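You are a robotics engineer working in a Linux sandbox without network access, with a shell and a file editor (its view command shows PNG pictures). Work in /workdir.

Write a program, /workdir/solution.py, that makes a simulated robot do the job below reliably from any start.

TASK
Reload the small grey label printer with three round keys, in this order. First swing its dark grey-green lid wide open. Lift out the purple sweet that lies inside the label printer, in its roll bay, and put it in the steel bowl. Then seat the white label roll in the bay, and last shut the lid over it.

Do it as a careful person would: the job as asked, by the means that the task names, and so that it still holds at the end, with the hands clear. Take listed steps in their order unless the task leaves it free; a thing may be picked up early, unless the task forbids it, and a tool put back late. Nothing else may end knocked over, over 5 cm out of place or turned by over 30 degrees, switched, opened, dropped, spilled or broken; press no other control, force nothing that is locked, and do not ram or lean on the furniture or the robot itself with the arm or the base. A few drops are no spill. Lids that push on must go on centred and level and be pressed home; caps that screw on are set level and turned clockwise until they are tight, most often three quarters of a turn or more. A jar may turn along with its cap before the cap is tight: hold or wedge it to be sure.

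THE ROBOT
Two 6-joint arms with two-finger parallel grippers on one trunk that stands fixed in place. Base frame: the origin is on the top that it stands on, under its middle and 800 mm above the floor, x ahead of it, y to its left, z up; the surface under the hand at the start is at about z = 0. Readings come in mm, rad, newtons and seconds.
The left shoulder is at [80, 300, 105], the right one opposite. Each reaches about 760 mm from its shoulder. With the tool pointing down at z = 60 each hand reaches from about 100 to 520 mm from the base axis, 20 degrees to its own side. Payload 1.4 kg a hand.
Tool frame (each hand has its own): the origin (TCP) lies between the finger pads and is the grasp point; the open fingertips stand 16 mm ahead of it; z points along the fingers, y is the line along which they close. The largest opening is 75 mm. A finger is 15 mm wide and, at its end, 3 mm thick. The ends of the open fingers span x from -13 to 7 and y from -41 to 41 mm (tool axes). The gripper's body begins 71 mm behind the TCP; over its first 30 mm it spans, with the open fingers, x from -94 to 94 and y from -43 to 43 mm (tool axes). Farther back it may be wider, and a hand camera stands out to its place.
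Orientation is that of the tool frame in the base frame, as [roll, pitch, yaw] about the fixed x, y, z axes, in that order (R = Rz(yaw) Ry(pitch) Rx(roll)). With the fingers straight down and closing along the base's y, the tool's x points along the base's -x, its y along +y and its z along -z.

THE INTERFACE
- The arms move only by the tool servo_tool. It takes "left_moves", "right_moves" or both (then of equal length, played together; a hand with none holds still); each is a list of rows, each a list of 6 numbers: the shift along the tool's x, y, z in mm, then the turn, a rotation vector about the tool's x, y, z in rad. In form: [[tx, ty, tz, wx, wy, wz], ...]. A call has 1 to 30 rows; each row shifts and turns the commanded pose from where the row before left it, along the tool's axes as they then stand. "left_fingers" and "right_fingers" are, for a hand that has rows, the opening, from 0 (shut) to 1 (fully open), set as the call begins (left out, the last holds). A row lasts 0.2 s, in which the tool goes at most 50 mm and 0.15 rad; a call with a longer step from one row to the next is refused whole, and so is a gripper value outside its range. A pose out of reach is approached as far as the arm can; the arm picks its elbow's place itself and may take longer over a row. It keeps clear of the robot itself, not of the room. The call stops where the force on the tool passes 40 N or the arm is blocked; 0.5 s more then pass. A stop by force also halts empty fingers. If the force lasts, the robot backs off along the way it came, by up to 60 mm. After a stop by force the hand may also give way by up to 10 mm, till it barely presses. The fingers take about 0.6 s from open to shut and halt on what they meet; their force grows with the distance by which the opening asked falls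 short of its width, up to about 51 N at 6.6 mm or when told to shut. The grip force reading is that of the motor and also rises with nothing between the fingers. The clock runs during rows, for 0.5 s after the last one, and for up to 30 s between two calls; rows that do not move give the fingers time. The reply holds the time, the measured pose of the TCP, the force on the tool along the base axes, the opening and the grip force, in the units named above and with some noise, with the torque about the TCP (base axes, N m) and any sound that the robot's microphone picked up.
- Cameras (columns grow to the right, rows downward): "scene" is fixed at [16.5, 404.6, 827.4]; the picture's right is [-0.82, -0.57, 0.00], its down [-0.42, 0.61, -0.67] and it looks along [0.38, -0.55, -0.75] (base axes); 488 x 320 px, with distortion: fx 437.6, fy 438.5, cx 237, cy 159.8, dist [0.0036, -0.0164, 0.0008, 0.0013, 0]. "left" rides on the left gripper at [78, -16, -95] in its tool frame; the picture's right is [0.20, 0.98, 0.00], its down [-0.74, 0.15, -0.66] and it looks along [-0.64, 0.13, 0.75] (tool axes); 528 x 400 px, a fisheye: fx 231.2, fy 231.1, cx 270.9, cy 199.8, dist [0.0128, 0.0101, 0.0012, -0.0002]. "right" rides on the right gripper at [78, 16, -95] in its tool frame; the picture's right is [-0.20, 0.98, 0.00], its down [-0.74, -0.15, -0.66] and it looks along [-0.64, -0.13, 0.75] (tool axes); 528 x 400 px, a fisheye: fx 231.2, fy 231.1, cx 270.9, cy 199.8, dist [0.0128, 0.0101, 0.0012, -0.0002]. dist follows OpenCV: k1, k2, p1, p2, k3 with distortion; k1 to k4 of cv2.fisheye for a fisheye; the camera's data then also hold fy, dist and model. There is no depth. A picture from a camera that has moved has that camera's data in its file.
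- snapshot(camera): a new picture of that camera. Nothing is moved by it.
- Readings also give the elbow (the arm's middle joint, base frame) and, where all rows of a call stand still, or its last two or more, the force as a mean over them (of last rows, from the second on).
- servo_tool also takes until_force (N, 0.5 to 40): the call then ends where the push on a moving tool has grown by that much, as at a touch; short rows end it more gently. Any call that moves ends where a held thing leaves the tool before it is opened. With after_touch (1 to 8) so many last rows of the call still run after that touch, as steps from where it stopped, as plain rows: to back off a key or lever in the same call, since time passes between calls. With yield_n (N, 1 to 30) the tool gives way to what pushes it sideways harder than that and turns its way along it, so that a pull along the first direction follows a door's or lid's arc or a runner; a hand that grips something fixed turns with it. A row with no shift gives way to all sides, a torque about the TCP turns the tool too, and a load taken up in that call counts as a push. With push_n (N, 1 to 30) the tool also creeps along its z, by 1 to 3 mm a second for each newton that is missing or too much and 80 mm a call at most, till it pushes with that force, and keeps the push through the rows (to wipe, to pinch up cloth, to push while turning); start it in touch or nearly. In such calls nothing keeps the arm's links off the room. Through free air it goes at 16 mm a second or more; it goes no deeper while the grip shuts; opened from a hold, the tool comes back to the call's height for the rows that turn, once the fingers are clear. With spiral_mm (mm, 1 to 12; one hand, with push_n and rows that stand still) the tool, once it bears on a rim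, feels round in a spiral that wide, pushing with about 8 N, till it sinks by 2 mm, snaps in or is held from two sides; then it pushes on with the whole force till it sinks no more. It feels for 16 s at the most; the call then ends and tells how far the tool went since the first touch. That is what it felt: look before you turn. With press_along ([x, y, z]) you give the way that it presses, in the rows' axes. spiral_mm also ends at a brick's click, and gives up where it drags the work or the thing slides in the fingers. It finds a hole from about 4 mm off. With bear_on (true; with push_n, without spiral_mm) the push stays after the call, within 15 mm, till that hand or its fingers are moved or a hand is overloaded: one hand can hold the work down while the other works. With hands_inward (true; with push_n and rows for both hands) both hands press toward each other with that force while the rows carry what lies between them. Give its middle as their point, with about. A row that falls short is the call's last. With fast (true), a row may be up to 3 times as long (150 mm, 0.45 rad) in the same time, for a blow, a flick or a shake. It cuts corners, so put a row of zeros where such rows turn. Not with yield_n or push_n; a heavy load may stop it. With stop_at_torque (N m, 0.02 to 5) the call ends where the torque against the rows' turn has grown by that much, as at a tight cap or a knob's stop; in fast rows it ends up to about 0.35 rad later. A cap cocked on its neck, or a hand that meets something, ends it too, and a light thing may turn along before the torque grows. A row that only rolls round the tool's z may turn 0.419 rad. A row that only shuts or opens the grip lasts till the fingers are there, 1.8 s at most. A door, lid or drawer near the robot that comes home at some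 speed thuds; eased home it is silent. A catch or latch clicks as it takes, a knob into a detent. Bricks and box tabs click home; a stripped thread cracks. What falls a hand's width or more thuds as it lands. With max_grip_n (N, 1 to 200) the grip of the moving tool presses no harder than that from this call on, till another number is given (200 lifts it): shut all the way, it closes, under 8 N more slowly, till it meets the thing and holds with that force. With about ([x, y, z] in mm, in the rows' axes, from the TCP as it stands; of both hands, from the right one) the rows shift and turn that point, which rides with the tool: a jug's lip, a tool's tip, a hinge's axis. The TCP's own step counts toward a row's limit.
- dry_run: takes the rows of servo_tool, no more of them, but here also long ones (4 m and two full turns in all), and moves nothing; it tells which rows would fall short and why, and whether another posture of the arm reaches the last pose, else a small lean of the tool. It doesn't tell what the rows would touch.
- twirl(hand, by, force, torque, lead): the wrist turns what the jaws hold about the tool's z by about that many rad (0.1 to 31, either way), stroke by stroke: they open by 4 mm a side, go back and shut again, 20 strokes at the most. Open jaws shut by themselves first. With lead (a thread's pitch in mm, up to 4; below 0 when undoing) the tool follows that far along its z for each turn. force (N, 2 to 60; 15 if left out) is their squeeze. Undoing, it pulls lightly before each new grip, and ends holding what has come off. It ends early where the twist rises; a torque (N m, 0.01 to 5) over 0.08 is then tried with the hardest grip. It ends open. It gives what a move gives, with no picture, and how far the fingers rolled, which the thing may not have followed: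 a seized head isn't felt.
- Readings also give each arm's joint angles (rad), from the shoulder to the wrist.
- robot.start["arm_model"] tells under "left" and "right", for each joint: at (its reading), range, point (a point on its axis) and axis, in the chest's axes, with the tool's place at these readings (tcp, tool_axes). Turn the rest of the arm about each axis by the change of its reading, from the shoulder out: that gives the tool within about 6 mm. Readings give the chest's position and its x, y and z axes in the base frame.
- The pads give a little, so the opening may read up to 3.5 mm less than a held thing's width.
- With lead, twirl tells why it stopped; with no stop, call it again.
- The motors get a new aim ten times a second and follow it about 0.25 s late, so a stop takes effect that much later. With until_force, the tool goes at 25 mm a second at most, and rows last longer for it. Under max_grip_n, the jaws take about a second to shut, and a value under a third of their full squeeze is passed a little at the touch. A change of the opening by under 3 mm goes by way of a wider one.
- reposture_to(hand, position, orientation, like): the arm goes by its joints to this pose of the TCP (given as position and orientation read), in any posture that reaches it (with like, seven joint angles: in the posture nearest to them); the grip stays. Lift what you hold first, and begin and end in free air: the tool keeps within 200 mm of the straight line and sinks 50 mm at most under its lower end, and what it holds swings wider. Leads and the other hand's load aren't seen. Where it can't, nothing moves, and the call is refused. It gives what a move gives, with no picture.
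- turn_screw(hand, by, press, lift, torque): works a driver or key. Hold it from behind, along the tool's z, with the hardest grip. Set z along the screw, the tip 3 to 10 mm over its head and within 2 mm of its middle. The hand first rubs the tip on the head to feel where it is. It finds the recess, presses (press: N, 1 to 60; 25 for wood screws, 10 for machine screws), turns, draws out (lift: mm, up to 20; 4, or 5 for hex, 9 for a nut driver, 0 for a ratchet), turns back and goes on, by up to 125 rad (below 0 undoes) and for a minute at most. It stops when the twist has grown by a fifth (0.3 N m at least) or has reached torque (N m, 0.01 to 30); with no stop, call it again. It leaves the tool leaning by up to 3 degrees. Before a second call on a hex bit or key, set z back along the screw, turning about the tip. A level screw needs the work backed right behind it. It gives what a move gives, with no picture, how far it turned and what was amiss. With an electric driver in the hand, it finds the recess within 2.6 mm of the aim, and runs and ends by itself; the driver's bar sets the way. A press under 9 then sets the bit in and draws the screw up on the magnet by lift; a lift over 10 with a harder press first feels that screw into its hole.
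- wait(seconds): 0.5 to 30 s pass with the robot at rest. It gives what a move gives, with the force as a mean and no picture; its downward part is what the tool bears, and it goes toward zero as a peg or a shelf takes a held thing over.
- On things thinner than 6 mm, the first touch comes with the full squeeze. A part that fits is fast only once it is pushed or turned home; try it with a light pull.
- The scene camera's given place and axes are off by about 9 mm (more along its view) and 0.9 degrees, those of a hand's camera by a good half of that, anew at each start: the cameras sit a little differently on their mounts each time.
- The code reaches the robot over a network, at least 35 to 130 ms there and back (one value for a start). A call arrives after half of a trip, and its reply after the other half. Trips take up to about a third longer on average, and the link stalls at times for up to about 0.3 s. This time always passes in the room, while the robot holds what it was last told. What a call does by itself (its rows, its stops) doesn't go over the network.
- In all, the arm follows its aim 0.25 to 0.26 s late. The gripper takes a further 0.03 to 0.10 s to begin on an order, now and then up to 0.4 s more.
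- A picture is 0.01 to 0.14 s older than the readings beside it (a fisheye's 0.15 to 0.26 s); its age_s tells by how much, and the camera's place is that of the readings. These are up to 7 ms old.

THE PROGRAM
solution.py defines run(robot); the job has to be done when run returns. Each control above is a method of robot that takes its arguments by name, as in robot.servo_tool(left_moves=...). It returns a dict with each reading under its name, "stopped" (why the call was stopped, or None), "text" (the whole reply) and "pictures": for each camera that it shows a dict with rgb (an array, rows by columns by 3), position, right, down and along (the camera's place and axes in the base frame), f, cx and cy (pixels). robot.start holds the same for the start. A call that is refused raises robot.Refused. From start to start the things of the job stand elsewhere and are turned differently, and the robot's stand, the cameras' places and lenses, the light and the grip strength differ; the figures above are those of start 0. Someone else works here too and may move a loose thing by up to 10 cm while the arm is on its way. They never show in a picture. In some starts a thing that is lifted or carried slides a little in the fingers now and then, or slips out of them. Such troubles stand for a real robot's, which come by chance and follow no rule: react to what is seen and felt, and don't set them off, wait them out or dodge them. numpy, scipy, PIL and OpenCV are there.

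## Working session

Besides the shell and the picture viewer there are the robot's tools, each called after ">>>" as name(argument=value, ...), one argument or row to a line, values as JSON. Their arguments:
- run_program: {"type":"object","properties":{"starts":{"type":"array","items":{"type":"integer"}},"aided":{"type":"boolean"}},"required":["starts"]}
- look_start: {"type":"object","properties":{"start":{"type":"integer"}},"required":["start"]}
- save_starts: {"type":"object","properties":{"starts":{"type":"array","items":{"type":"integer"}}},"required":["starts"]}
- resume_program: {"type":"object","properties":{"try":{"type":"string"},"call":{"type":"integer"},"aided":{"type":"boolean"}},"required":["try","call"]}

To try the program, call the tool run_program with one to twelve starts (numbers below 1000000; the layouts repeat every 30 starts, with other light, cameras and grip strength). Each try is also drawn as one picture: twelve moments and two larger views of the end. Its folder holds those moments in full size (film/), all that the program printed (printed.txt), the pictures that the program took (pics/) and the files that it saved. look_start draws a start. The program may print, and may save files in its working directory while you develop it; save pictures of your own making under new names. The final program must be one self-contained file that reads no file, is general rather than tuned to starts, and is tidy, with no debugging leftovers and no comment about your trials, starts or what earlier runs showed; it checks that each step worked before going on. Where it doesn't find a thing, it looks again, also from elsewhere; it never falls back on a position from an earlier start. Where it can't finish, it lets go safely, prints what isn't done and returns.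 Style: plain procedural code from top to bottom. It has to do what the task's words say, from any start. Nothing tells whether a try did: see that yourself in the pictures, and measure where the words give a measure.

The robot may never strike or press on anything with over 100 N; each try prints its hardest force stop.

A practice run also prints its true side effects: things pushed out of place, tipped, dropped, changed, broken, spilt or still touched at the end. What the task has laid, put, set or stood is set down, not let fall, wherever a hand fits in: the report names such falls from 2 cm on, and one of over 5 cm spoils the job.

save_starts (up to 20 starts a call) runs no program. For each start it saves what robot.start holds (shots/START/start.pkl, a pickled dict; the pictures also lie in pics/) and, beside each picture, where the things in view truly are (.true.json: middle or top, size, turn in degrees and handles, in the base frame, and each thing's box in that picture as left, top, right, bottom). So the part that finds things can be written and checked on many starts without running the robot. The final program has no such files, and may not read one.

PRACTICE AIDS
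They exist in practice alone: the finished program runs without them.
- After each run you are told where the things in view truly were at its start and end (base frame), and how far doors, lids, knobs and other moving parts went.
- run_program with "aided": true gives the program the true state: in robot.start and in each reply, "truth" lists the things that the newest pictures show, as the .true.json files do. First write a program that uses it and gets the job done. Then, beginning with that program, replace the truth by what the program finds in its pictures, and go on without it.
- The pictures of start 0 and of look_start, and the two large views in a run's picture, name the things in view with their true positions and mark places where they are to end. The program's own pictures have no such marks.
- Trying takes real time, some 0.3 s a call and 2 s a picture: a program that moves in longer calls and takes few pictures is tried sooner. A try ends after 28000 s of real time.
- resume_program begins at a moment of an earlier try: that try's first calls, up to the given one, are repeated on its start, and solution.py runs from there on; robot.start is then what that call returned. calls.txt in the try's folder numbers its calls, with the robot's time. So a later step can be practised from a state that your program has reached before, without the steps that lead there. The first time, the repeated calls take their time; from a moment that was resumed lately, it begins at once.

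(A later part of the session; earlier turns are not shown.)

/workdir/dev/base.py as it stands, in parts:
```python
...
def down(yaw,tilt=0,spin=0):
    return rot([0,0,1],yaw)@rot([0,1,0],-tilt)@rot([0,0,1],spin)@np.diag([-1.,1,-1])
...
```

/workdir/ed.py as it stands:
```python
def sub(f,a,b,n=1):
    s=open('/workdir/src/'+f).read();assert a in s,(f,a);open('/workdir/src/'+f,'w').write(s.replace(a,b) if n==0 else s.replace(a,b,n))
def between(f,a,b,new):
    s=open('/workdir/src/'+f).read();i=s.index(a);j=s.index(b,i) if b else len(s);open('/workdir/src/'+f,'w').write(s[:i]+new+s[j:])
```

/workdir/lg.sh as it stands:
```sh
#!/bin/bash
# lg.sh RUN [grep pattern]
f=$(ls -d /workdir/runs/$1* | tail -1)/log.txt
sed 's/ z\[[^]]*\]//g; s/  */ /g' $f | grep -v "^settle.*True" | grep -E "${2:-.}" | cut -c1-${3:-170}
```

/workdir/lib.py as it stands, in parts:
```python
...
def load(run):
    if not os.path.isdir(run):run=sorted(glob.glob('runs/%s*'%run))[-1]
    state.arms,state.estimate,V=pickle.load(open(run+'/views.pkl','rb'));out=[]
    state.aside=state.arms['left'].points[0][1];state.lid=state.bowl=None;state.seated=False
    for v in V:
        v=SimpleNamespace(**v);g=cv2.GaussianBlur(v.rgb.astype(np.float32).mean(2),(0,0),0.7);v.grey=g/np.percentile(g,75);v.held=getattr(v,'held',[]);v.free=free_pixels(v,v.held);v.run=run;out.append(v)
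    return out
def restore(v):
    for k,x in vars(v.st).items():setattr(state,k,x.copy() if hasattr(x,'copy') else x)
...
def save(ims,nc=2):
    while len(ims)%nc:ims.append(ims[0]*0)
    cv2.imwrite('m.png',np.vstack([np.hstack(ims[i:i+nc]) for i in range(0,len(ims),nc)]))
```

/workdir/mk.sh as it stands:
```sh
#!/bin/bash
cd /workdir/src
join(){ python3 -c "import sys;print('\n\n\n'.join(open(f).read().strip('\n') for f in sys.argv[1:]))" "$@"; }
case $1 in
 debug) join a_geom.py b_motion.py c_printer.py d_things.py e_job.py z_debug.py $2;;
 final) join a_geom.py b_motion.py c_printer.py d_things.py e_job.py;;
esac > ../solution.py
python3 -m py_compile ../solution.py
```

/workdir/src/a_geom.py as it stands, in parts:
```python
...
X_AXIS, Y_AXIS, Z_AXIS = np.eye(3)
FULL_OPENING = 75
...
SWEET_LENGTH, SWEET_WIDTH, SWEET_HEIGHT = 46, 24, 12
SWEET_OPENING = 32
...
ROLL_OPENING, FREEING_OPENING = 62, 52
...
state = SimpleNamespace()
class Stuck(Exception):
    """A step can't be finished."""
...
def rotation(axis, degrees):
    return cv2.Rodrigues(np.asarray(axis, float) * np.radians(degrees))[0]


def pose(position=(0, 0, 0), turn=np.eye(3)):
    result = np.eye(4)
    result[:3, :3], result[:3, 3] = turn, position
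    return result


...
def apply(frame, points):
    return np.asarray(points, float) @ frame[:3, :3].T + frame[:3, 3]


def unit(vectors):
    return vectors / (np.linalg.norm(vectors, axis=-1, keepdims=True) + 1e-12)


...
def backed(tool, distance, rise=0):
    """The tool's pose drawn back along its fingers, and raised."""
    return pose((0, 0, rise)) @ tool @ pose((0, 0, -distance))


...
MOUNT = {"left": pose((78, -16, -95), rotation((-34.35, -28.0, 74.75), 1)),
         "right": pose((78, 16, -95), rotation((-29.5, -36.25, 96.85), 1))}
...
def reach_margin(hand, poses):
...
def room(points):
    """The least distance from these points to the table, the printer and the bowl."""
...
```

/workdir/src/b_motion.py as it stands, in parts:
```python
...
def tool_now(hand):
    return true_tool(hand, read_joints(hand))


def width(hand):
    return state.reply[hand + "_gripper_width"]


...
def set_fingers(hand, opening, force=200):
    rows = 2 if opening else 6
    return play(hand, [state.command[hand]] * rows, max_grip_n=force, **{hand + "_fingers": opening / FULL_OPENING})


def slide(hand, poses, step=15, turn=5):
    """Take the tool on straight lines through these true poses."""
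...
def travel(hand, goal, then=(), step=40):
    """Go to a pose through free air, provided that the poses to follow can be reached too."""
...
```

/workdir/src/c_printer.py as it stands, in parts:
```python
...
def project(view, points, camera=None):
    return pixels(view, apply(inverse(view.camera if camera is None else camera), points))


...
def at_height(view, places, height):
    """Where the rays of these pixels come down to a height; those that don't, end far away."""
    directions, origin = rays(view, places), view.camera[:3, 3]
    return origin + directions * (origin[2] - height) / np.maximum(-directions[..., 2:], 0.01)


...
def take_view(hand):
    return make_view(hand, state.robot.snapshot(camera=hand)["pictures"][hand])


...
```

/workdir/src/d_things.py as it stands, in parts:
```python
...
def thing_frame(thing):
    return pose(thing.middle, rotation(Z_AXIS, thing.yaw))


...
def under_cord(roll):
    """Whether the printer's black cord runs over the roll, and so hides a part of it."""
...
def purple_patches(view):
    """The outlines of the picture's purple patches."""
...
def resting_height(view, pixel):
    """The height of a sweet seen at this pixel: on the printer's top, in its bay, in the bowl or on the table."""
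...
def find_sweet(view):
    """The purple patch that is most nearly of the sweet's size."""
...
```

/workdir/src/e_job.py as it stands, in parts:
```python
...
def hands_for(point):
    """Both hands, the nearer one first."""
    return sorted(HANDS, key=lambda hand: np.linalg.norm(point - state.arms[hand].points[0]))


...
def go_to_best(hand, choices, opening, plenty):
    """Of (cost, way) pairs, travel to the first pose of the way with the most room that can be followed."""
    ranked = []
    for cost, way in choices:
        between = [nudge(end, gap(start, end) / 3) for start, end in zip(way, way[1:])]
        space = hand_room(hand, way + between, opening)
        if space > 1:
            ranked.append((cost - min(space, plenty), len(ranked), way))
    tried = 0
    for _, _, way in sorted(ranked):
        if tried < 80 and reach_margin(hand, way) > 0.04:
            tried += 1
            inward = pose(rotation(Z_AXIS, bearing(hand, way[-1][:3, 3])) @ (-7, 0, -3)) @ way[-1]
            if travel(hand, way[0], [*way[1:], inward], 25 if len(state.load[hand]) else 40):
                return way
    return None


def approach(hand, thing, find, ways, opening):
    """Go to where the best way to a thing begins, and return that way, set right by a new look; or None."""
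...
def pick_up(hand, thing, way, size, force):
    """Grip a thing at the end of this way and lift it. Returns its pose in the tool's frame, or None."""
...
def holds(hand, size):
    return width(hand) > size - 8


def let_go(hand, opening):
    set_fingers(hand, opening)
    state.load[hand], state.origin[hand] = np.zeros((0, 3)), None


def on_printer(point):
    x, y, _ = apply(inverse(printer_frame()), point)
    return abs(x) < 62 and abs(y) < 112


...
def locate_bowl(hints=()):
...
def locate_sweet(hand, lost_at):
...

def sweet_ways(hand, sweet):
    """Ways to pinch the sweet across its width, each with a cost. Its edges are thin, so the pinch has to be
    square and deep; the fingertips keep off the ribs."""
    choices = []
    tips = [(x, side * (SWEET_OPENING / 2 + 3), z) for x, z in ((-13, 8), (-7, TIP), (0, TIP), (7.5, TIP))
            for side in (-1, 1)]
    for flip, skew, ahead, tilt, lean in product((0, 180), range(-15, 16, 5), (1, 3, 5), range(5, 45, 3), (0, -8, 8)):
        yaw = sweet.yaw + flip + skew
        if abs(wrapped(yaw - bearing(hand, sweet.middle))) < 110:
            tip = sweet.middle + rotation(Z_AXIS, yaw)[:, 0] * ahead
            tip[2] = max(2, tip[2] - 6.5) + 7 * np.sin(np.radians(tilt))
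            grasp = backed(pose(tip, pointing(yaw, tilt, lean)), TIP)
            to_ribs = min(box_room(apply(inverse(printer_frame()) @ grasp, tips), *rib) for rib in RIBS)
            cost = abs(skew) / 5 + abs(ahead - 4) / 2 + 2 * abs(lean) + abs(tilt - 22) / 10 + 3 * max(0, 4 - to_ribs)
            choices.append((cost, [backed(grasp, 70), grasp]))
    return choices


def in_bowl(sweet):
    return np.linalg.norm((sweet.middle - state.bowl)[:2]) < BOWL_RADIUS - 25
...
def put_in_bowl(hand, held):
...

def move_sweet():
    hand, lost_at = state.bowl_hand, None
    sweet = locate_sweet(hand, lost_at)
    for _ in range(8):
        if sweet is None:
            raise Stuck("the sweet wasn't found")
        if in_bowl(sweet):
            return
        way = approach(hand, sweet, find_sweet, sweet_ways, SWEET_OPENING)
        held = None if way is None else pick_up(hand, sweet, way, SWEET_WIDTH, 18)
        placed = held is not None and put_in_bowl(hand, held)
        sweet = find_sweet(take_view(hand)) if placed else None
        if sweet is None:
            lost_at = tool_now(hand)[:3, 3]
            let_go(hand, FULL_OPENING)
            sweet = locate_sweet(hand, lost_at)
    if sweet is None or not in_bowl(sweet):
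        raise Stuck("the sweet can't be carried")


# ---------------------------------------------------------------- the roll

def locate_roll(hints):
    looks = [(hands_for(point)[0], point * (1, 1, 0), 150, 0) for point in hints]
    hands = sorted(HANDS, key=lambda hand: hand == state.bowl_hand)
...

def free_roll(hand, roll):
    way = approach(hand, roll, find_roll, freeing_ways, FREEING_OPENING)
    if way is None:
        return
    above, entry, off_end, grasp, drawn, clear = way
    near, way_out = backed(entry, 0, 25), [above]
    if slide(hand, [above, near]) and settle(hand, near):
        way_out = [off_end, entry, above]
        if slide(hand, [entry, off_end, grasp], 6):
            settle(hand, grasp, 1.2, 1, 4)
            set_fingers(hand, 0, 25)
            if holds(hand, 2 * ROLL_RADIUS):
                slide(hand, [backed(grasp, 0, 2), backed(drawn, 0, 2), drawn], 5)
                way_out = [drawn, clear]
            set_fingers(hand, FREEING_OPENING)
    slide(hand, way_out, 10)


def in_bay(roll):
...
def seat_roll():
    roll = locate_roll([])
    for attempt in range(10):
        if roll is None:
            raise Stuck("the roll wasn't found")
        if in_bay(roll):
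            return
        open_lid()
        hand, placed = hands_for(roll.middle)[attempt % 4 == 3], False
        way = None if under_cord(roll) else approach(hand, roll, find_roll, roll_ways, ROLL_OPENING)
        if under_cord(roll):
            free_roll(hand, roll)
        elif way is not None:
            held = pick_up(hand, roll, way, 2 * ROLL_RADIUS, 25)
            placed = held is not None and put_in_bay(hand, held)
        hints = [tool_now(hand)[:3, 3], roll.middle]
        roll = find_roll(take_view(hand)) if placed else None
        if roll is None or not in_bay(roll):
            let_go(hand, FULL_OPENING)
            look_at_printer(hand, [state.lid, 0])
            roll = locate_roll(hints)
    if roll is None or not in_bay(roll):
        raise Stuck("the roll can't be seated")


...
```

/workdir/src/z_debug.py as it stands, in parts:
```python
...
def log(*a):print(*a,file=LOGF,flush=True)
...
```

```bash
cd /workdir && cat > solution.py <<'E'
def run(robot):
    def show(r):print(r['clock'],r['right_position'],r['right_gripper_width'],r['right_finger_force'],r['stopped'])
    show(robot.servo_tool(right_moves=[[0]*6]*6,right_fingers=0,max_grip_n=200))
    show(robot.servo_tool(right_moves=[[0,0,-8.5,0,0,0]]*9))
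    show(robot.servo_tool(right_moves=[[0,0,-5,0,0,0]]*4))
E
python3 - <<'E'
from ed import *
sub('e_job.py','''    tried = 0
    for _, _, way in sorted(ranked):
        if tried < 80 and reach_margin(hand, way) > 0.04:''','''    tried, gripped = 0, width(hand)
    for _, _, way in sorted(ranked):
        if tried < 80 and holds(hand, gripped) and reach_margin(hand, way) > 0.04:''')
sub('e_job.py','''def sweet_ways(hand, sweet):''','''def hidden(hand, tool, sweet):
    """Whether the printer or the bowl would hide a sweet on the table from the hand's camera."""
    ends = apply(thing_frame(sweet), [(along, 0, 8) for along in (-15, 15)])
    sights = np.linspace(ends, (tool @ MOUNT[hand])[:3, 3], 25)
    return room(sights.reshape(-1, 3)) < 4


def sweet_ways(hand, sweet):''')
sub('e_job.py','''            choices.append((cost, [backed(grasp, 70), grasp]))
    return choices


def in_bowl''','''            if not on_printer(sweet.middle):
                cost += 25 * hidden(hand, backed(grasp, 70), sweet)
            choices.append((cost, [backed(grasp, 70), grasp]))
    return choices


def in_bowl''')
between('e_job.py','def move_sweet():','# ---------------------------------------------------------------- the roll','''def move_sweet():
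    hand, placed = state.bowl_hand, True
    sweet = locate_sweet(hand, None)
    for _ in range(8):
        if sweet is None or in_bowl(sweet):
            break
        way = approach(hand, sweet, find_sweet, sweet_ways, SWEET_OPENING)
        held = None if way is None else pick_up(hand, sweet, way, SWEET_WIDTH, 18)
        placed = held is not None and put_in_bowl(hand, held)
        sweet = find_sweet(take_view(hand)) if placed else None
        if sweet is None:
            lost_at = tool_now(hand)[:3, 3]
            let_go(hand, FULL_OPENING)
            locate_bowl([state.bowl])
            sweet = locate_sweet(hand, lost_at)
    if sweet is None:
        raise Stuck("the sweet wasn't found")
    if not in_bowl(sweet):
        raise Stuck("the sweet can't be carried")
    if not placed:
        print("The sweet slipped from the fingers and fell into the bowl; it wasn't set down.")


''')
sub('e_job.py','''    roll = locate_roll([])
    for attempt in range(10):''','''    roll, misses = locate_roll([]), 0
    for _ in range(12):''')
sub('e_job.py','hands_for(roll.middle)[attempt % 4 == 3], False','hands_for(roll.middle)[misses % 3 == 2], False')
sub('e_job.py','''        if under_cord(roll):
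            free_roll(hand, roll)
        elif way is not None:
''','''        if under_cord(roll):
            misses += not free_roll(hand, roll)
        elif way is None:
            misses += 1
        else:
''')
sub('e_job.py','''def free_roll(hand, roll):
    way = approach(hand, roll, find_roll, freeing_ways, FREEING_OPENING)
    if way is None:
        return
''','''def free_roll(hand, roll):
    """Draw the roll out from under the cord. False if the hand didn't get there."""
    way = approach(hand, roll, find_roll, freeing_ways, FREEING_OPENING)
    if way is None:
        return False
''')
sub('e_job.py','''    slide(hand, way_out, 10)
''','''    slide(hand, way_out, 10)
    return True
''')
E
```

```text
(no output)
```

>>> resume_program(
  try="030_start3049",
  call=91,
)

```text
start 3049: the program ran to its end; ended at 170 s after 3 calls; force stops 0; side effects: none; picture: runs/034_start3049/film.png
truly, at the start (base frame, mm): lid of the label printer middle [306.0, -122.0, 92.0], turned to -0.0 degrees (shut 0.0, open 105.0); steel mixing bowl middle [561.0, 90.0, 40.0], turned 170.0 degrees; label roll middle [218.0, -353.0, 21.0], turned 46.0 degrees; roll bay of the label printer top [305.0, -121.0, 39.0], turned -130.0 degrees; purple tub lid middle [370.0, 330.0, 64.0], turned -90.0 degrees; label printer cord middle [363.0, -321.0, 9.0]; label printer plug middle [518.0, -348.0, 21.0], turned -129.0 degrees; green tub lid middle [230.0, 330.0, 64.0], turned -90.0 degrees; tub with the green lid middle [230.0, 330.0, 33.0], turned -90.0 degrees; sweet scoop middle [300.0, 465.0, 21.0], turned 2.0 degrees; label printer middle [267.0, -89.0, 44.0], turned -130.0 degrees; purple sweets key of the label printer middle [210.0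, -91.0, 89.0], slid to -0.0 (shut 0.0, open 2.0); green sweets key of the label printer middle [234.0, -61.0, 89.0], slid to -0.0 (shut 0.0, open 2.0); power key of the label printer middle [258.0, -32.0, 89.0], slid to -0.0 (shut 0.0, open 2.0); tongs middle [326.0, 590.0, 15.0], turned 0.0 degrees; shop scale middle [370.0, -630.0, 210.0], turned -90.0 degrees
truly, at the end (base frame, mm): lid of the label printer middle [363.0, -174.0, 147.0], turned to 102.4 degrees (shut 0.0, open 105.0); steel mixing bowl middle [561.0, 90.0, 40.0], turned 170.0 degrees; label roll middle [212.0, -354.0, 22.0], turned 47.0 degrees; roll bay of the label printer top [304.0, -123.0, 39.0], turned -131.0 degrees; purple tub lid middle [370.0, 330.0, 64.0], turned -90.0 degrees; green tub lid middle [230.0, 330.0, 64.0], turned -90.0 degrees; tub with the purple lid middle [370.0, 330.0, 33.0], turned -90.0 degrees; label printer cord middle [362.0, -323.0, 9.0]; tub with the green lid middle [230.0, 330.0, 33.0], turned -90.0 degrees; purple sweets key of the label printer middle [210.0, -91.0, 89.0], slid to -0.0 (shut 0.0, open 2.0); sweet scoop middle [300.0, 465.0, 21.0], turned 2.0 degrees; label printer middle [267.0, -91.0, 44.0], turned -131.0 degrees; green sweets key of the label printer middle [235.0, -62.0, 89.0], slid to -0.0 (shut 0.0, open 2.0); power key of the label printer middle [260.0, -34.0, 89.0], slid to -0.0 (shut 0.0, open 2.0); label printer plug middle [518.0, -348.0, 21.0], turned -129.0 degrees; shop scale middle [370.0, -630.0, 210.0], turned -90.0 degrees
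truly, parts that move: lid of the label printer turns from 0 (shut) to 105 (open) degrees: -0 at the start, -0 to 103.1 on the way, 102.4 at the end; purple sweets key of the label printer slides from 0 (shut) to 2 (open) mm: -0 at the start, -0 to -0 on the way, -0 at the end; green sweets key of the label printer slides from 0 (shut) to 2 (open) mm: -0 at the start, -0 to -0 on the way, -0 at the end; power key of the label printer slides from 0 (shut) to 2 (open) mm: -0 at the start, -0 to -0 on the way, -0 at the end
165.3 [216.3, -354.1, 26.6] 41.9 55.3 None
168.2 [203.6, -352.1, 100.4] 0.0 37.8 stopped in row 9 (right hand): the held thing left the tool; the commanded pose is now the measured one
169.6 [200.8, -349.7, 119.1] 0.0 37.1 None
```

```bash
cd /workdir; cat > src/x_drop.py <<'E'
_pib=put_in_bowl;_first=[True]
def put_in_bowl(hand,held):
    if _first:
        _first.clear();r=np.random.default_rng(int(abs(state.estimate[30])*1e4))
        t=tool_now(hand);d=(state.bowl-t[:3,3])*(1,1,0);n=np.linalg.norm(d)
        goal=pose(unit(d)*(n-r.uniform(100,130))+np.r_[r.normal(0,12,2),15])@t@pose(turn=rotation(Z_AXIS,r.uniform(-50,50)))
        log('INJECT',travel(hand,goal,step=25),goal[:3,3])
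        set_fingers(hand,34);set_fingers(hand,2)
    return _pib(hand,held)
def seat_roll():pass
def shut_lid():pass
E
./mk.sh debug x_drop.py
```

```text
(no output)
```

>>> run_program(
  starts=[3024,3020,3027,3016,3011],
  aided=true,
)

```text
start 3024: the program ran to its end; ended at 187 s after 113 calls; force stops 0; side effects: stray purple was dropped, not set down; purple sweet was let fall 11 cm into its place; picture: runs/035_start3024/film.png
truly, at the start (base frame, mm): lid of the label printer middle [306.0, -22.0, 92.0], turned to -0.0 degrees (shut 0.0, open 105.0); steel mixing bowl middle [516.0, 119.0, 40.0], turned -4.0 degrees; label roll middle [212.0, -194.0, 21.0], turned -105.0 degrees; label printer cord middle [363.0, -221.0, 9.0]; purple tub lid middle [370.0, 430.0, 64.0], turned -90.0 degrees; label printer plug middle [518.0, -248.0, 21.0], turned -129.0 degrees; tub with the purple lid middle [370.0, 430.0, 33.0], turned -90.0 degrees; green tub lid middle [230.0, 430.0, 64.0], turned -90.0 degrees; tub with the green lid middle [230.0, 430.0, 33.0], turned -90.0 degrees; shop scale middle [370.0, -530.0, 210.0], turned -90.0 degrees; green sweets key of the label printer middle [234.0, 39.0, 89.0], slid to -0.0 (shut 0.0, open 2.0); sweet scoop middle [300.0, 565.0, 21.0], turned 2.0 degrees; label printer middle [267.0, 11.0, 44.0], turned -130.0 degrees; purple sweets key of the label printer middle [210.0, 9.0, 89.0], slid to -0.0 (shut 0.0, open 2.0); tongs middle [326.0, 690.0, 15.0], turned 0.0 degrees; shop scale cord middle [647.0, -655.0, 30.0]
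truly, at the end (base frame, mm): lid of the label printer middle [365.0, -72.0, 146.0], turned to 103.8 degrees (shut 0.0, open 105.0); purple sweet middle [561.0, 147.0, 10.0], turned -145.0 degrees; steel mixing bowl middle [541.0, 135.0, 40.0], turned 1.0 degrees; label roll middle [212.0, -194.0, 21.0], turned -105.0 degrees; roll bay of the label printer top [305.0, -21.0, 39.0], turned -130.0 degrees; label printer cord middle [363.0, -221.0, 9.0]; tub with the purple lid middle [370.0, 430.0, 33.0], turned -90.0 degrees; label printer plug middle [518.0, -248.0, 21.0], turned -129.0 degrees; shop scale middle [370.0, -530.0, 210.0], turned -90.0 degrees; purple sweets key of the label printer middle [210.0, 9.0, 89.0], slid to -0.0 (shut 0.0, open 2.0); label printer middle [267.0, 11.0, 44.0], turned -130.0 degrees; glass storage jar middle [606.0, 140.0, 512.0], turned -90.0 degrees
truly, parts that move: lid of the label printer turns from 0 (shut) to 105 (open) degrees: -0 at the start, -0 to 103.8 on the way, 103.8 at the end; green sweets key of the label printer slides from 0 (shut) to 2 (open) mm: -0 at the start, -0 to -0 on the way, -0 at the end; purple sweets key of the label printer slides from 0 (shut) to 2 (open) mm: -0 at the start, -0 to -0 on the way, -0 at the end; power key of the label printer slides from 0 (shut) to 2 (open) mm: -0 at the start, -0 to -0 on the way, -0 at the end; shop scale tare button slides from 0 (shut) to 2 (open) mm: -0 at the start, -0 to -0 on the way, -0 at the end
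The sweet slipped from the fingers and fell into the bowl; it wasn't set down.
Done: the sweet is in the bowl, the roll is seated and the lid is shut.

start 3020: the program ran to its end; ended at 178 s after 112 calls; force stops 0; side effects: bowl was pushed out of place; picture: runs/035_start3020/film.png
truly, at the start (base frame, mm): lid of the label printer middle [306.0, -22.0, 92.0], turned to -0.0 degrees (shut 0.0, open 105.0); steel mixing bowl middle [440.0, 200.0, 40.0], turned -90.0 degrees; label roll middle [229.0, -319.0, 21.0], turned 102.0 degrees; label printer cord middle [363.0, -221.0, 9.0]; purple tub lid middle [370.0, 430.0, 64.0], turned -90.0 degrees; label printer plug middle [518.0, -248.0, 21.0], turned -129.0 degrees; tub with the purple lid middle [370.0, 430.0, 33.0], turned -90.0 degrees; green tub lid middle [230.0, 430.0, 64.0], turned -90.0 degrees; shop scale middle [370.0, -530.0, 210.0], turned -90.0 degrees; tub with the green lid middle [230.0, 430.0, 33.0], turned -90.0 degrees; power key of the label printer middle [258.0, 68.0, 89.0], slid to -0.0 (shut 0.0, open 2.0); green sweets key of the label printer middle [234.0, 39.0, 89.0], slid to -0.0 (shut 0.0, open 2.0); sweet scoop middle [300.0, 565.0, 21.0], turned 2.0 degrees; label printer middle [267.0, 11.0, 44.0], turned -130.0 degrees; purple sweets key of the label printer middle [210.0, 9.0, 89.0], slid to -0.0 (shut 0.0, open 2.0); tub with the white lid middle [606.0, 320.0, 463.0], turned -90.0 degrees
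truly, at the end (base frame, mm): lid of the label printer middle [364.0, -71.0, 147.0], turned to 102.5 degrees (shut 0.0, open 105.0); purple sweet middle [484.0, 240.0, 10.0], turned 83.0 degrees; steel mixing bowl middle [481.0, 239.0, 40.0], turned -86.0 degrees; label roll middle [229.0, -319.0, 21.0], turned 102.0 degrees; roll bay of the label printer top [305.0, -21.0, 39.0], turned -130.0 degrees; purple tub lid middle [370.0, 430.0, 64.0], turned -90.0 degrees; label printer cord middle [363.0, -221.0, 9.0]; green tub lid middle [230.0, 430.0, 64.0], turned -90.0 degrees; tub with the purple lid middle [370.0, 430.0, 33.0], turned -90.0 degrees; tub with the green lid middle [230.0, 430.0, 33.0], turned -90.0 degrees; power key of the label printer middle [258.0, 68.0, 89.0], slid to -0.0 (shut 0.0, open 2.0); label printer plug middle [518.0, -248.0, 21.0], turned -129.0 degrees; shop scale middle [370.0, -530.0, 210.0], turned -90.0 degrees; green sweets key of the label printer middle [234.0, 39.0, 89.0], slid to -0.0 (shut 0.0, open 2.0); purple sweets key of the label printer middle [210.0, 9.0, 89.0], slid to -0.0 (shut 0.0, open 2.0); label printer middle [267.0, 11.0, 44.0], turned -130.0 degrees
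truly, parts that move: lid of the label printer turns from 0 (shut) to 105 (open) degrees: -0 at the start, -0 to 102.5 on the way, 102.5 at the end; power key of the label printer slides from 0 (shut) to 2 (open) mm: -0 at the start, -0 to -0 on the way, -0 at the end; green sweets key of the label printer slides from 0 (shut) to 2 (open) mm: -0 at the start, -0 to -0 on the way, -0 at the end; purple sweets key of the label printer slides from 0 (shut) to 2 (open) mm: -0 at the start, -0 to -0 on the way, -0 at the end; shop scale tare button slides from 0 (shut) to 2 (open) mm: -0 at the start, -0 to -0 on the way, -0 at the end
Done: the sweet is in the bowl, the roll is seated and the lid is shut.

start 3027: the program ran to its end; ended at 191 s after 105 calls; force stops 0; side effects: none; picture: runs/035_start3027/film.png
truly, at the start (base frame, mm): lid of the label printer middle [306.0, -22.0, 92.0], turned to -0.0 degrees (shut 0.0, open 105.0); steel mixing bowl middle [535.0, 94.0, 40.0], turned 160.0 degrees; label roll middle [180.0, -221.0, 21.0], turned -50.0 degrees; label printer cord middle [363.0, -221.0, 9.0]; purple tub lid middle [370.0, 430.0, 64.0], turned -90.0 degrees; label printer plug middle [518.0, -248.0, 21.0], turned -129.0 degrees; tub with the purple lid middle [370.0, 430.0, 33.0], turned -90.0 degrees; green tub lid middle [230.0, 430.0, 64.0], turned -90.0 degrees; shop scale middle [370.0, -530.0, 210.0], turned -90.0 degrees; tub with the green lid middle [230.0, 430.0, 33.0], turned -90.0 degrees; power key of the label printer middle [258.0, 68.0, 89.0], slid to -0.0 (shut 0.0, open 2.0); green sweets key of the label printer middle [234.0, 39.0, 89.0], slid to -0.0 (shut 0.0, open 2.0); sweet scoop middle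 [300.0, 565.0, 21.0], turned 2.0 degrees; label printer middle [267.0, 11.0, 44.0], turned -130.0 degrees; purple sweets key of the label printer middle [210.0, 9.0, 89.0], slid to -0.0 (shut 0.0, open 2.0); tub with the white lid middle [606.0, 320.0, 463.0], turned -90.0 degrees
truly, at the end (base frame, mm): lid of the label printer middle [365.0, -71.0, 146.0], turned to 103.3 degrees (shut 0.0, open 105.0); purple sweet middle [554.0, 102.0, 10.0], turned -113.0 degrees; steel mixing bowl middle [557.0, 100.0, 40.0], turned 160.0 degrees; label roll middle [180.0, -221.0, 21.0], turned -50.0 degrees; roll bay of the label printer top [305.0, -21.0, 39.0], turned -130.0 degrees; purple tub lid middle [370.0, 430.0, 64.0], turned -90.0 degrees; label printer cord middle [363.0, -221.0, 9.0]; green tub lid middle [230.0, 430.0, 64.0], turned -90.0 degrees; tub with the purple lid middle [370.0, 430.0, 33.0], turned -90.0 degrees; tub with the green lid middle [230.0, 430.0, 33.0], turned -90.0 degrees; label printer plug middle [518.0, -248.0, 21.0], turned -129.0 degrees; shop scale middle [370.0, -530.0, 210.0], turned -90.0 degrees; green sweets key of the label printer middle [234.0, 39.0, 89.0], slid to -0.0 (shut 0.0, open 2.0); purple sweets key of the label printer middle [210.0, 9.0, 89.0], slid to -0.0 (shut 0.0, open 2.0); label printer middle [267.0, 11.0, 44.0], turned -130.0 degrees; sweet scoop middle [300.0, 565.0, 21.0], turned 2.0 degrees
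truly, parts that move: lid of the label printer turns from 0 (shut) to 105 (open) degrees: -0 at the start, -0 to 103.3 on the way, 103.3 at the end; power key of the label printer slides from 0 (shut) to 2 (open) mm: -0 at the start, -0 to -0 on the way, -0 at the end; green sweets key of the label printer slides from 0 (shut) to 2 (open) mm: -0 at the start, -0 to -0 on the way, -0 at the end; purple sweets key of the label printer slides from 0 (shut) to 2 (open) mm: -0 at the start, -0 to -0 on the way, -0 at the end; shop scale tare button slides from 0 (shut) to 2 (open) mm: -0 at the start, -0 to -0 on the way, -0 at the end
Done: the sweet is in the bowl, the roll is seated and the lid is shut.

start 3016: the program ran to its end; ended at 197 s after 110 calls; force stops 0; side effects: none; picture: runs/035_start3016/film.png
truly, at the start (base frame, mm): lid of the label printer middle [306.0, -122.0, 92.0], turned to -0.0 degrees (shut 0.0, open 105.0); steel mixing bowl middle [529.0, 100.0, 40.0], turned -98.0 degrees; label roll middle [215.0, -354.0, 21.0], turned 28.0 degrees; roll bay of the label printer top [305.0, -121.0, 39.0], turned -130.0 degrees; purple tub lid middle [370.0, 330.0, 64.0], turned -90.0 degrees; tub with the purple lid middle [370.0, 330.0, 33.0], turned -90.0 degrees; label printer cord middle [363.0, -321.0, 9.0]; label printer plug middle [518.0, -348.0, 21.0], turned -129.0 degrees; green tub lid middle [230.0, 330.0, 64.0], turned -90.0 degrees; tub with the green lid middle [230.0, 330.0, 33.0], turned -90.0 degrees; sweet scoop middle [300.0, 465.0, 21.0], turned 2.0 degrees; label printer middle [267.0, -89.0, 44.0], turned -130.0 degrees; purple sweets key of the label printer middle [210.0, -91.0, 89.0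], slid to -0.0 (shut 0.0, open 2.0); green sweets key of the label printer middle [234.0, -61.0, 89.0], slid to -0.0 (shut 0.0, open 2.0); power key of the label printer middle [258.0, -32.0, 89.0], slid to -0.0 (shut 0.0, open 2.0); tongs middle [326.0, 590.0, 15.0], turned 0.0 degrees
truly, at the end (base frame, mm): lid of the label printer middle [365.0, -171.0, 147.0], turned to 103.0 degrees (shut 0.0, open 105.0); purple sweet middle [533.0, 99.0, 10.0], turned 68.0 degrees; steel mixing bowl middle [529.0, 100.0, 40.0], turned -98.0 degrees; label roll middle [215.0, -354.0, 21.0], turned 28.0 degrees; roll bay of the label printer top [304.0, -121.0, 39.0], turned -130.0 degrees; purple tub lid middle [370.0, 330.0, 64.0], turned -90.0 degrees; green tub lid middle [230.0, 330.0, 64.0], turned -90.0 degrees; tub with the purple lid middle [370.0, 330.0, 33.0], turned -90.0 degrees; label printer cord middle [362.0, -321.0, 9.0]; tub with the green lid middle [230.0, 330.0, 33.0], turned -90.0 degrees; purple sweets key of the label printer middle [210.0, -91.0, 89.0], slid to -0.0 (shut 0.0, open 2.0); label printer middle [267.0, -90.0, 44.0], turned -130.0 degrees; label printer plug middle [518.0, -348.0, 21.0], turned -129.0 degrees; green sweets key of the label printer middle [234.0, -61.0, 89.0], slid to -0.0 (shut 0.0, open 2.0); power key of the label printer middle [259.0, -32.0, 89.0], slid to -0.0 (shut 0.0, open 2.0); ink pad middle [606.0, 375.0, 438.0], turned -90.0 degrees
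truly, parts that move: lid of the label printer turns from 0 (shut) to 105 (open) degrees: -0 at the start, -0 to 103.1 on the way, 103 at the end; purple sweets key of the label printer slides from 0 (shut) to 2 (open) mm: -0 at the start, -0 to -0 on the way, -0 at the end; green sweets key of the label printer slides from 0 (shut) to 2 (open) mm: -0 at the start, -0 to -0 on the way, -0 at the end; power key of the label printer slides from 0 (shut) to 2 (open) mm: -0 at the start, -0 to -0 on the way, -0 at the end; shop scale tare button slides from 0 (shut) to 2 (open) mm: -0 at the start, -0 to -0 on the way, -0 at the end
Done: the sweet is in the bowl, the roll is seated and the lid is shut.

start 3011: the program ran to its end; ended at 185 s after 128 calls; force stops 0; side effects: stray purple was dropped, not set down; purple sweet was let fall 11 cm into its place; picture: runs/035_start3011/film.png
truly, at the start (base frame, mm): lid of the label printer middle [306.0, -22.0, 92.0], turned to -0.0 degrees (shut 0.0, open 105.0); steel mixing bowl middle [578.0, 203.0, 40.0], turned -149.0 degrees; label roll middle [136.0, -190.0, 21.0], turned -64.0 degrees; label printer cord middle [363.0, -221.0, 9.0]; purple tub lid middle [370.0, 430.0, 64.0], turned -90.0 degrees; label printer plug middle [518.0, -248.0, 21.0], turned -129.0 degrees; tub with the purple lid middle [370.0, 430.0, 33.0], turned -90.0 degrees; green tub lid middle [230.0, 430.0, 64.0], turned -90.0 degrees; shop scale middle [370.0, -530.0, 210.0], turned -90.0 degrees; tub with the green lid middle [230.0, 430.0, 33.0], turned -90.0 degrees; power key of the label printer middle [258.0, 68.0, 89.0], slid to -0.0 (shut 0.0, open 2.0); green sweets key of the label printer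 middle [234.0, 39.0, 89.0], slid to -0.0 (shut 0.0, open 2.0); sweet scoop middle [300.0, 565.0, 21.0], turned 2.0 degrees; label printer middle [267.0, 11.0, 44.0], turned -130.0 degrees; purple sweets key of the label printer middle [210.0, 9.0, 89.0], slid to -0.0 (shut 0.0, open 2.0); tub with the white lid middle [606.0, 320.0, 463.0], turned -90.0 degrees
truly, at the end (base frame, mm): lid of the label printer middle [365.0, -71.0, 147.0], turned to 102.6 degrees (shut 0.0, open 105.0); purple sweet middle [557.0, 209.0, 10.0], turned 156.0 degrees; steel mixing bowl middle [578.0, 203.0, 40.0], turned -149.0 degrees; label roll middle [136.0, -190.0, 21.0], turned -64.0 degrees; roll bay of the label printer top [305.0, -21.0, 39.0], turned -130.0 degrees; purple tub lid middle [370.0, 430.0, 64.0], turned -90.0 degrees; label printer cord middle [363.0, -221.0, 9.0]; green tub lid middle [230.0, 430.0, 64.0], turned -90.0 degrees; tub with the purple lid middle [370.0, 430.0, 33.0], turned -90.0 degrees; tub with the green lid middle [230.0, 430.0, 33.0], turned -90.0 degrees; power key of the label printer middle [258.0, 68.0, 89.0], slid to -0.0 (shut 0.0, open 2.0); label printer plug middle [518.0, -248.0, 21.0], turned -129.0 degrees; shop scale middle [370.0, -530.0, 210.0], turned -90.0 degrees; green sweets key of the label printer middle [234.0, 39.0, 89.0], slid to -0.0 (shut 0.0, open 2.0); purple sweets key of the label printer middle [210.0, 9.0, 89.0], slid to -0.0 (shut 0.0, open 2.0); label printer middle [267.0, 11.0, 44.0], turned -130.0 degrees
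truly, parts that move: lid of the label printer turns from 0 (shut) to 105 (open) degrees: -0 at the start, -0 to 102.6 on the way, 102.6 at the end; power key of the label printer slides from 0 (shut) to 2 (open) mm: -0 at the start, -0 to -0 on the way, -0 at the end; green sweets key of the label printer slides from 0 (shut) to 2 (open) mm: -0 at the start, -0 to -0 on the way, -0 at the end; purple sweets key of the label printer slides from 0 (shut) to 2 (open) mm: -0 at the start, -0 to -0 on the way, -0 at the end; shop scale tare button slides from 0 (shut) to 2 (open) mm: -0 at the start, -0 to -0 on the way, -0 at the end
Stopped: the sweet wasn't found. Not done: put the sweet in the bowl; seat the roll; shut the lid.
```

```bash
cd /workdir && for s in 3020 3027 3024 3011; do echo == $s; ./lg.sh 035_start$s . 150 | sed -n '/INJECT/,$p' | grep -vE "^  *view|^ view|^\[|^ \[" | sed 's/ e\[[^]]*\]//; s/ (.*s)//' | head -34; done | cut -c1-135
```

```text
== 3020
INJECT True [379.5 106.4 136.7]
set_fingers left 34 -> True t112.4 F[-2. 2. -2.] w34.4/0 ['heard: thud'] 
set_fingers left 2 -> True t113.5 F[ 1. -1. 1.] w2.5/0 
travel left P[420.9 206.4 121.9] [2 P[430. 203.8 22.4]] 25 -> True t115.6 F[3. 0. 1.] w2.5/0 
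go_to_best -> [2 P[436.8 202. 25.4]] 
set_fingers left 75 -> True t117.0 F[ 0. 0. -1.] w74.2/0 
travel left P[378.8 217. 217.6] -> True t119.1 F[-0. -1. -2.] w74.2/0 
find_bowl -> middle=[434. 202.8 3.6] s0.50 TRUE [438.3 198.9 40. ] -90.0
travel left P[389.5 202.5 175.8] -> True t123.7 F[-0. 1. 2.] w74.2/0 
find_bowl -> middle=[440.6 200.5 -1.1] s0.45 TRUE [438.3 198.9 40. ] -90.0
travel left P[273.6 3. 158.1] -> True t129.0 F[ 1. -1. 0.] w74.2/0 
find_sweet -> middle=[398.5 127.1 6. ] yaw=133.0 TRUE [397.3 124.9 6. ] 41.0 
set_fingers left 32 -> True t130.2 F[-1. -0. 1.] w32.6/0 
travel left P[374.2 148.9 82.4] [2 P[390.8 131.6 16.4]] 40 -> True t140.3 F[ 3. -2. 2.] w32.6/0 
go_to_best -> [2 P[397. 128.4 19.4]]
find_sweet -> middle=[397.9 126.5 6. ] yaw=131.5 TRUE [397.3 124.9 6. ] 41.0 
slide left [2 P[387.5 136.4 44.6]] -> True t141.9 F[-3. 1. 0.] w32.6/0 
slide left [1 P[387.5 136.4 44.6]] -> True t142.7 F[-4. 1. 2.] w32.5/0 
slide left [1 P[396.4 127.9 19.4]] 8 -> True t144.1 F[-3. 1. 1.] w32.8/0 
slide left [1 P[396.4 127.9 19.4]] -> True t144.8 F[ 3. -0. 1.] w32.8/0 
set_fingers left 0 18 -> True t147.2 F[ 0. -0. 0.] w22.9/16 
slide left [2 P[377.3 146. 88.4]] 10 -> True t149.3 F[ 0. -0. -2.] w22.9/16 
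pick_up -> P[ 4.5 0. 12.2] 
travel left P[426.6 204. 125.4] [2 P[433.7 202.2 25.1]] 25 -> True t151.4 F[-1. 0. -0.] w22.9/16 
go_to_best -> [2 P[440.5 200.5 28.1]] 
find_bowl -> middle=[481.7 238.6 0.8] s0.35 TRUE [479.3 238. 40. ] -86.0
travel left P[377.8 216.9 217.4] -> True t155.8 F[-1. 1. -2.] w22.9/16 
find_bowl -> middle=[481.2 241.4 0.6] s0.40 TRUE [479.3 238. 40. ] -86.0
travel left P[416.7 233.3 163.2] -> True t160.9 F[ 1. -1. 0.] w22.9/16 
find_bowl -> middle=[482.4 240.7 1. ] s0.32 TRUE [479.3 238. 40. ] -86.0
travel left P[463.7 243.1 123.3] [2 P[474.2 241.8 24.4]] 25 -> True t165.7 F[-2. 0. -1.] w22.9/17 
go_to_best -> [2 P[481.1 240.8 27.4]] 
find_bowl -> middle=[481.7 238.8 -0.8] s0.35 TRUE [479.3 238. 40. ] -86.0
slide left [2 P[480.4 239. 41.5]] -> True t170.1 F[-0. 0. 1.] w22.9/16 
== 3027
INJECT True [422.2 56.7 140.5]
set_fingers left 34 -> True t119.5 F[-0. -1. 0.] w34.0/0 
set_fingers left 2 -> True t120.7 F[-0. 0. 0.] w2.3/0 
travel left P[506.2 105.3 121.1] [2 P[515.9 101.1 22.1]] 25 -> True t123.1 F[-6. 3. -3.] w2.3/0 
go_to_best -> [2 P[522.3 98.3 25.1]] 
set_fingers left 75 -> True t125.1 F[0. 0. 0.] w75.1/0 
travel left P[415.1 145.1 185.2] -> True t127.8 F[ 2. -2. 2.] w75.1/0 
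find_bowl -> middle=[526.9 99.1 2.1] s0.38 TRUE [534. 92.3 40. ] 160.0
travel left P[466.5 75.1 164.7] -> True t135.7 F[-5. 4. -2.] w75.1/0 
find_bowl -> middle=[536.1 97.5 -1.7] s0.39 TRUE [534. 92.3 40. ] 160.0
travel left P[274. 3. 158.1] -> True t142.1 F[ 1. -1. 1.] w75.1/0 
find_sweet -> middle=[408.8 79. 6. ] yaw=39.2 TRUE [409. 77.6 6. ] -51.0 
set_fingers left 32 -> True t143.6 F[ 1. -1. 1.] w31.7/0 
travel left P[386.9 64.1 85.2] [2 P[400.8 81.4 16.4]] 40 -> True t159.6 F[-1. -0. 2.] w31.7/0 
go_to_best -> [2 P[406.7 77.6 19.4]]
find_sweet -> middle=[408.1 78.9 6. ] yaw=39.7 TRUE [409. 77.6 6. ] -51.0 
slide left [2 P[398.2 72.1 45.7]] -> True t161.1 F[-1. 1. 1.] w31.7/0 
slide left [1 P[398.2 72.1 45.7]] -> True t161.9 F[-4. 2. -1.] w31.7/0 
slide left [1 P[406.1 77.5 19.4]] 8 -> True t163.3 F[-2. 1. 3.] w31.6/0 
slide left [1 P[406.1 77.5 19.4]] -> True t164.1 F[ 3. -2. 3.] w31.7/0 
set_fingers left 0 18 -> True t166.5 F[-2. 0. 0.] w23.5/16 
slide left [2 P[389.2 65.8 90.8]] 10 -> True t168.7 F[ 0. -0. -1.] w23.5/16 
pick_up -> P[ 2.4 0. 10.8] 
travel left P[518.2 104.8 121.8] [2 P[527.4 101.1 22.6]] 25 -> True t173.9 F[-6. 3. -2.] w23.5/16 
go_to_best -> [2 P[533.8 98.4 25.6]] 
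find_bowl -> middle=[551.2 102.3 -1.9] s0.48 TRUE [556. 98.2 40. ] 160.0
slide left [2 P[548.9 103.2 40.5]] -> True t178.7 F[-1. 0. 2.] w23.5/16 
slide left [1 P[548.9 103.2 40.5]] -> True t179.5 F[ 6. -3. -1.] w23.5/16 
slide left [1 P[548.9 103.2 40.5]] -> True t180.3 F[ 1. -1. -1.] w23.5/16 
slide left [1 P[548.9 103.2 40.5]] -> True t181.1 F[ 1. -0. -2.] w23.5/16 
slide left [1 P[548.9 103.2 25.5]] 5 -> True t182.3 F[ 6. -3. 1.] w23.5/16 
set_fingers left 40 -> True t183.9 F[-0. -0. -0.] w40.2/0 
slide left [2 P[533.4 109.7 121.7]] -> True t185.9 F[-5. 2. -3.] w40.2/0 
find_sweet -> middle=[550. 102.3 10. ] yaw=156.7 TRUE [553.1 100.2 10. ] -113.0 
== 3024
INJECT True [414.6 48. 142.2]
set_fingers left 34 -> True t113.4 F[ 0. 1. -1.] w34.3/0 ['heard: thud'] 
set_fingers left 2 -> True t114.6 F[ 0. -0. 0.] w2.7/0 
travel left P[490.4 128.1 124. ] [2 P[497.3 125.3 23.7]] 25 -> True t118.1 F[-5. 2. -2.] w2.7/0 
go_to_best -> [2 P[503.8 122.7 26.7]] 
set_fingers left 75 -> True t119.5 F[ 5. -1. 1.] w75.1/0 
travel left P[419.8 156.2 204.8] -> True t122.0 F[-2. 0. -2.] w75.1/0 
find_bowl -> middle=[508. 123.1 2.3] s0.48 TRUE [514.5 116.6 40. ] -4.0
travel left P[443.4 130.5 164.9] -> True t126.9 F[-1. 1. 0.] w75.1/0 
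find_bowl -> middle=[506.8 119.7 0.5] s0.43 TRUE [514.5 116.6 40. ] -4.0
travel left P[273.7 1.8 158.1] -> True t132.0 F[-0. 1. -1.] w75.1/0 
find_sweet -> None TRUE [404.5 18.6 6. ] -71.0 
travel left P[437.3 149.2 159.7] -> True t134.4 F[-4. 2. -2.] w75.1/0 
find_sweet -> middle=[405.7 24.9 6. ] yaw=19.4 TRUE [404.5 18.6 6. ] -71.0 
set_fingers left 32 -> True t135.7 F[2. 0. 1.] w32.5/0 
travel left P[398.4 35.3 87.4] [2 P[401.2 31.8 15.4]] 40 -> True t147.5 F[-2. 2. -1.] w32.5/0 
go_to_best -> [2 P[406.7 27.4 18.4]]
find_sweet -> middle=[402.5 19.3 6. ] yaw=18.7 TRUE [404.5 18.6 6. ] -71.0 
slide left [2 P[400.3 25. 46. ]] -> True t149.0 F[-1. 0. 4.] w32.6/0 
slide left [1 P[400.3 25. 46. ]] -> True t149.8 F[-2. 1. 2.] w32.6/0 
slide left [1 P[400.3 25. 46. ]] -> True t150.6 F[-4. 3. 1.] w32.6/0 
slide left [1 P[403.6 21.8 18.4]] 8 -> True t151.9 F[0. 0. 3.] w32.6/0 
slide left [1 P[403.6 21.8 18.4]] -> True t152.7 F[-1. 0. 2.] w32.6/0 
set_fingers left 0 18 -> True t155.1 F[ 3. -3. 4.] w22.9/16 
slide left [2 P[396.5 28.7 92.6]] 10 -> True t157.3 F[-0. -0. -2.] w22.9/16 
pick_up -> P[ 2.4 0. 12.3] 
travel left P[491.7 127.8 128.7] [2 P[498.5 124.1 28.5]] 25 -> False t161.2 F[-0. 0. 1.] w11.6/0 ['stopped in row 12 (left hand):
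go_to_best -> None 
set_fingers left 75 -> True t162.7 F[ 0. 0. -1.] w74.6/0 
travel left P[418.7 155.2 205. ] -> True t165.7 F[3. 0. 1.] w74.6/0 
find_bowl -> middle=[531.4 136.9 2.9] s0.41 TRUE [539.5 132.5 40. ] 1.0
travel left P[473. 108.5 165.5] -> True t173.8 F[-4. 3. -3.] w74.6/0 
find_bowl -> middle=[540.9 137.2 -1.3] s0.39 TRUE [539.5 132.5 40. ] 1.0
travel left P[273.7 1.8 158.1] -> True t180.7 F[-1. -0. 2.] w74.6/0 
== 3011
INJECT True [516.5 136.6 138.9]
set_fingers left 34 -> True t114.8 F[-5. 2. -2.] w34.6/0 
set_fingers left 2 -> True t115.9 F[-2. 0. -1.] w2.9/0 
travel left P[539.1 210.8 117.7] [2 P[554.1 207.6 21.5]] 25 -> True t118.3 F[ 4. -1. 1.] w2.9/0 
go_to_best -> [2 P[561. 206.3 24.5]] 
set_fingers left 75 -> True t119.7 F[ 3. -0. 0.] w75.1/0 
travel left P[448.4 227.3 183.8] -> True t121.9 F[2. 0. 1.] w75.1/0 
find_bowl -> middle=[569.2 206.2 -0.7] s0.35 TRUE [577.3 202.5 40. ] -149.0
travel left P[485.9 199.5 148.9] -> True t126.6 F[-4. 2. -1.] w75.1/0 
find_bowl -> middle=[570.3 202.7 -2.7] s0.37 TRUE [577.3 202.5 40. ] -149.0
travel left P[274.8 3.2 158.1] -> True t131.8 F[0. 1. 0.] w75.1/0 
find_sweet -> None TRUE [556.3 208.4 10. ] 156.0 
travel left P[455.2 226.9 147.2] -> True t134.7 F[ 1. -1. 0.] w75.1/0 
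find_sweet -> None TRUE [556.3 208.4 10. ] 156.0 
travel left P[266.2 -15.3 158.1] -> True t137.7 F[-0. 1. 0.] w75.1/0 
find_sweet -> None TRUE [556.3 208.4 10. ] 156.0 
travel left P[501.5 215.8 128.5] -> True t141.3 F[-2. 0. 0.] w75.1/0 
find_sweet -> None TRUE [556.3 208.4 10. ] 156.0 
travel left P[312.7 154.1 159.7] -> True t143.5 F[ 3. -1. 1.] w75.1/0 
find_sweet -> None TRUE [556.3 208.4 10. ] 156.0 
travel left P[227.3 60.9 159.7] -> True t145.7 F[-1. 1. -2.] w75.1/0 
find_sweet -> None TRUE [556.3 208.4 10. ] 156.0 
travel left P[350.6 274.6 159.7] -> True t149.0 F[-0. -1. 1.] w75.1/0 
find_sweet -> None TRUE [556.3 208.4 10. ] 156.0 
travel left P[110.6 12.6 159.7] -> True t153.3 F[0. 0. 1.] w75.1/0 
find_sweet -> None TRUE [556.3 208.4 10. ] 156.0 
travel left P[200.1 219.1 159.7] -> True t156.6 F[-1. 2. -2.] w75.1/0 
find_sweet -> None TRUE [556.3 208.4 10. ] 156.0 
travel left P[152.7 167.4 159.7] -> True t158.6 F[-1. 1. -2.] w75.1/0 
find_sweet -> None TRUE [556.3 208.4 10. ] 156.0 
travel left P[221.1 285.9 159.7] -> True t161.8 F[ 0. -0. 1.] w75.1/0 
find_sweet -> None TRUE [556.3 208.4 10. ] 156.0 
travel left P[ 88. 140.6 159.7] -> True t166.1 F[ 1. 0. -0.] w75.1/0 
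find_sweet -> None TRUE [556.3 208.4 10. ] 156.0 
```

```bash
cd /workdir; cat > t16.py <<'E'
exec(open('lib.py').read())
ims=[]
for run in ('035_start3011','035_start3024'):
  V=load(run);k=0
  for v in V:
    if 'move_sweet' in v.by and 'sightings' in v.by and 'locate_bowl' not in v.by or 'locate_bowl' in v.by and v.clock>118:
        restore(v);T=[t for t in v.truth if t['name']=='purple sweet']
        if not T or T[0]['centre'][0]<500 or k>3:continue
        k+=1
        c=project(v,np.array([T[0]['centre']],float))[0].astype(int);im=v.rgb[...,::-1].copy();o=[]
        for p in purple_patches(v):
            h=resting_height(v,p.mean(0));cv2.polylines(im,[p],True,(0,255,0),1)
            if h is not None and np.linalg.norm(p.mean(0)-c)<60:o.append((h,np.round(cv2.minAreaRect(np.float32(at_height(v,p,h+1.5)[:,:2]))[1])))
        print(run,v.n,o,find_sweet(v))
        im=cv2.copyMakeBorder(im,60,60,60,60,0);ims.append(cv2.resize(im[c[1]+10:c[1]+110,c[0]+10:c[0]+110],None,fx=3,fy=3,interpolation=cv2.INTER_CUBIC))
save(ims,4)
E
python3 t16.py
```

```text
035_start3011 13 [] None
035_start3011 14 [] None
035_start3011 15 [] None
035_start3011 16 [] None
035_start3024 18 [(10, array([26., 43.]))] namespace(middle=array([559.4, 148.4,  10. ]), yaw=121.96599006652832)
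035_start3024 19 [(10, array([26., 44.]))] namespace(middle=array([556.5, 148.7,  10. ]), yaw=123.45066833496094)
035_start3024 20 [] None
035_start3024 21 [(10, array([25., 43.]))] namespace(middle=array([556.8, 149. ,  10. ]), yaw=125.97785568237305)
```

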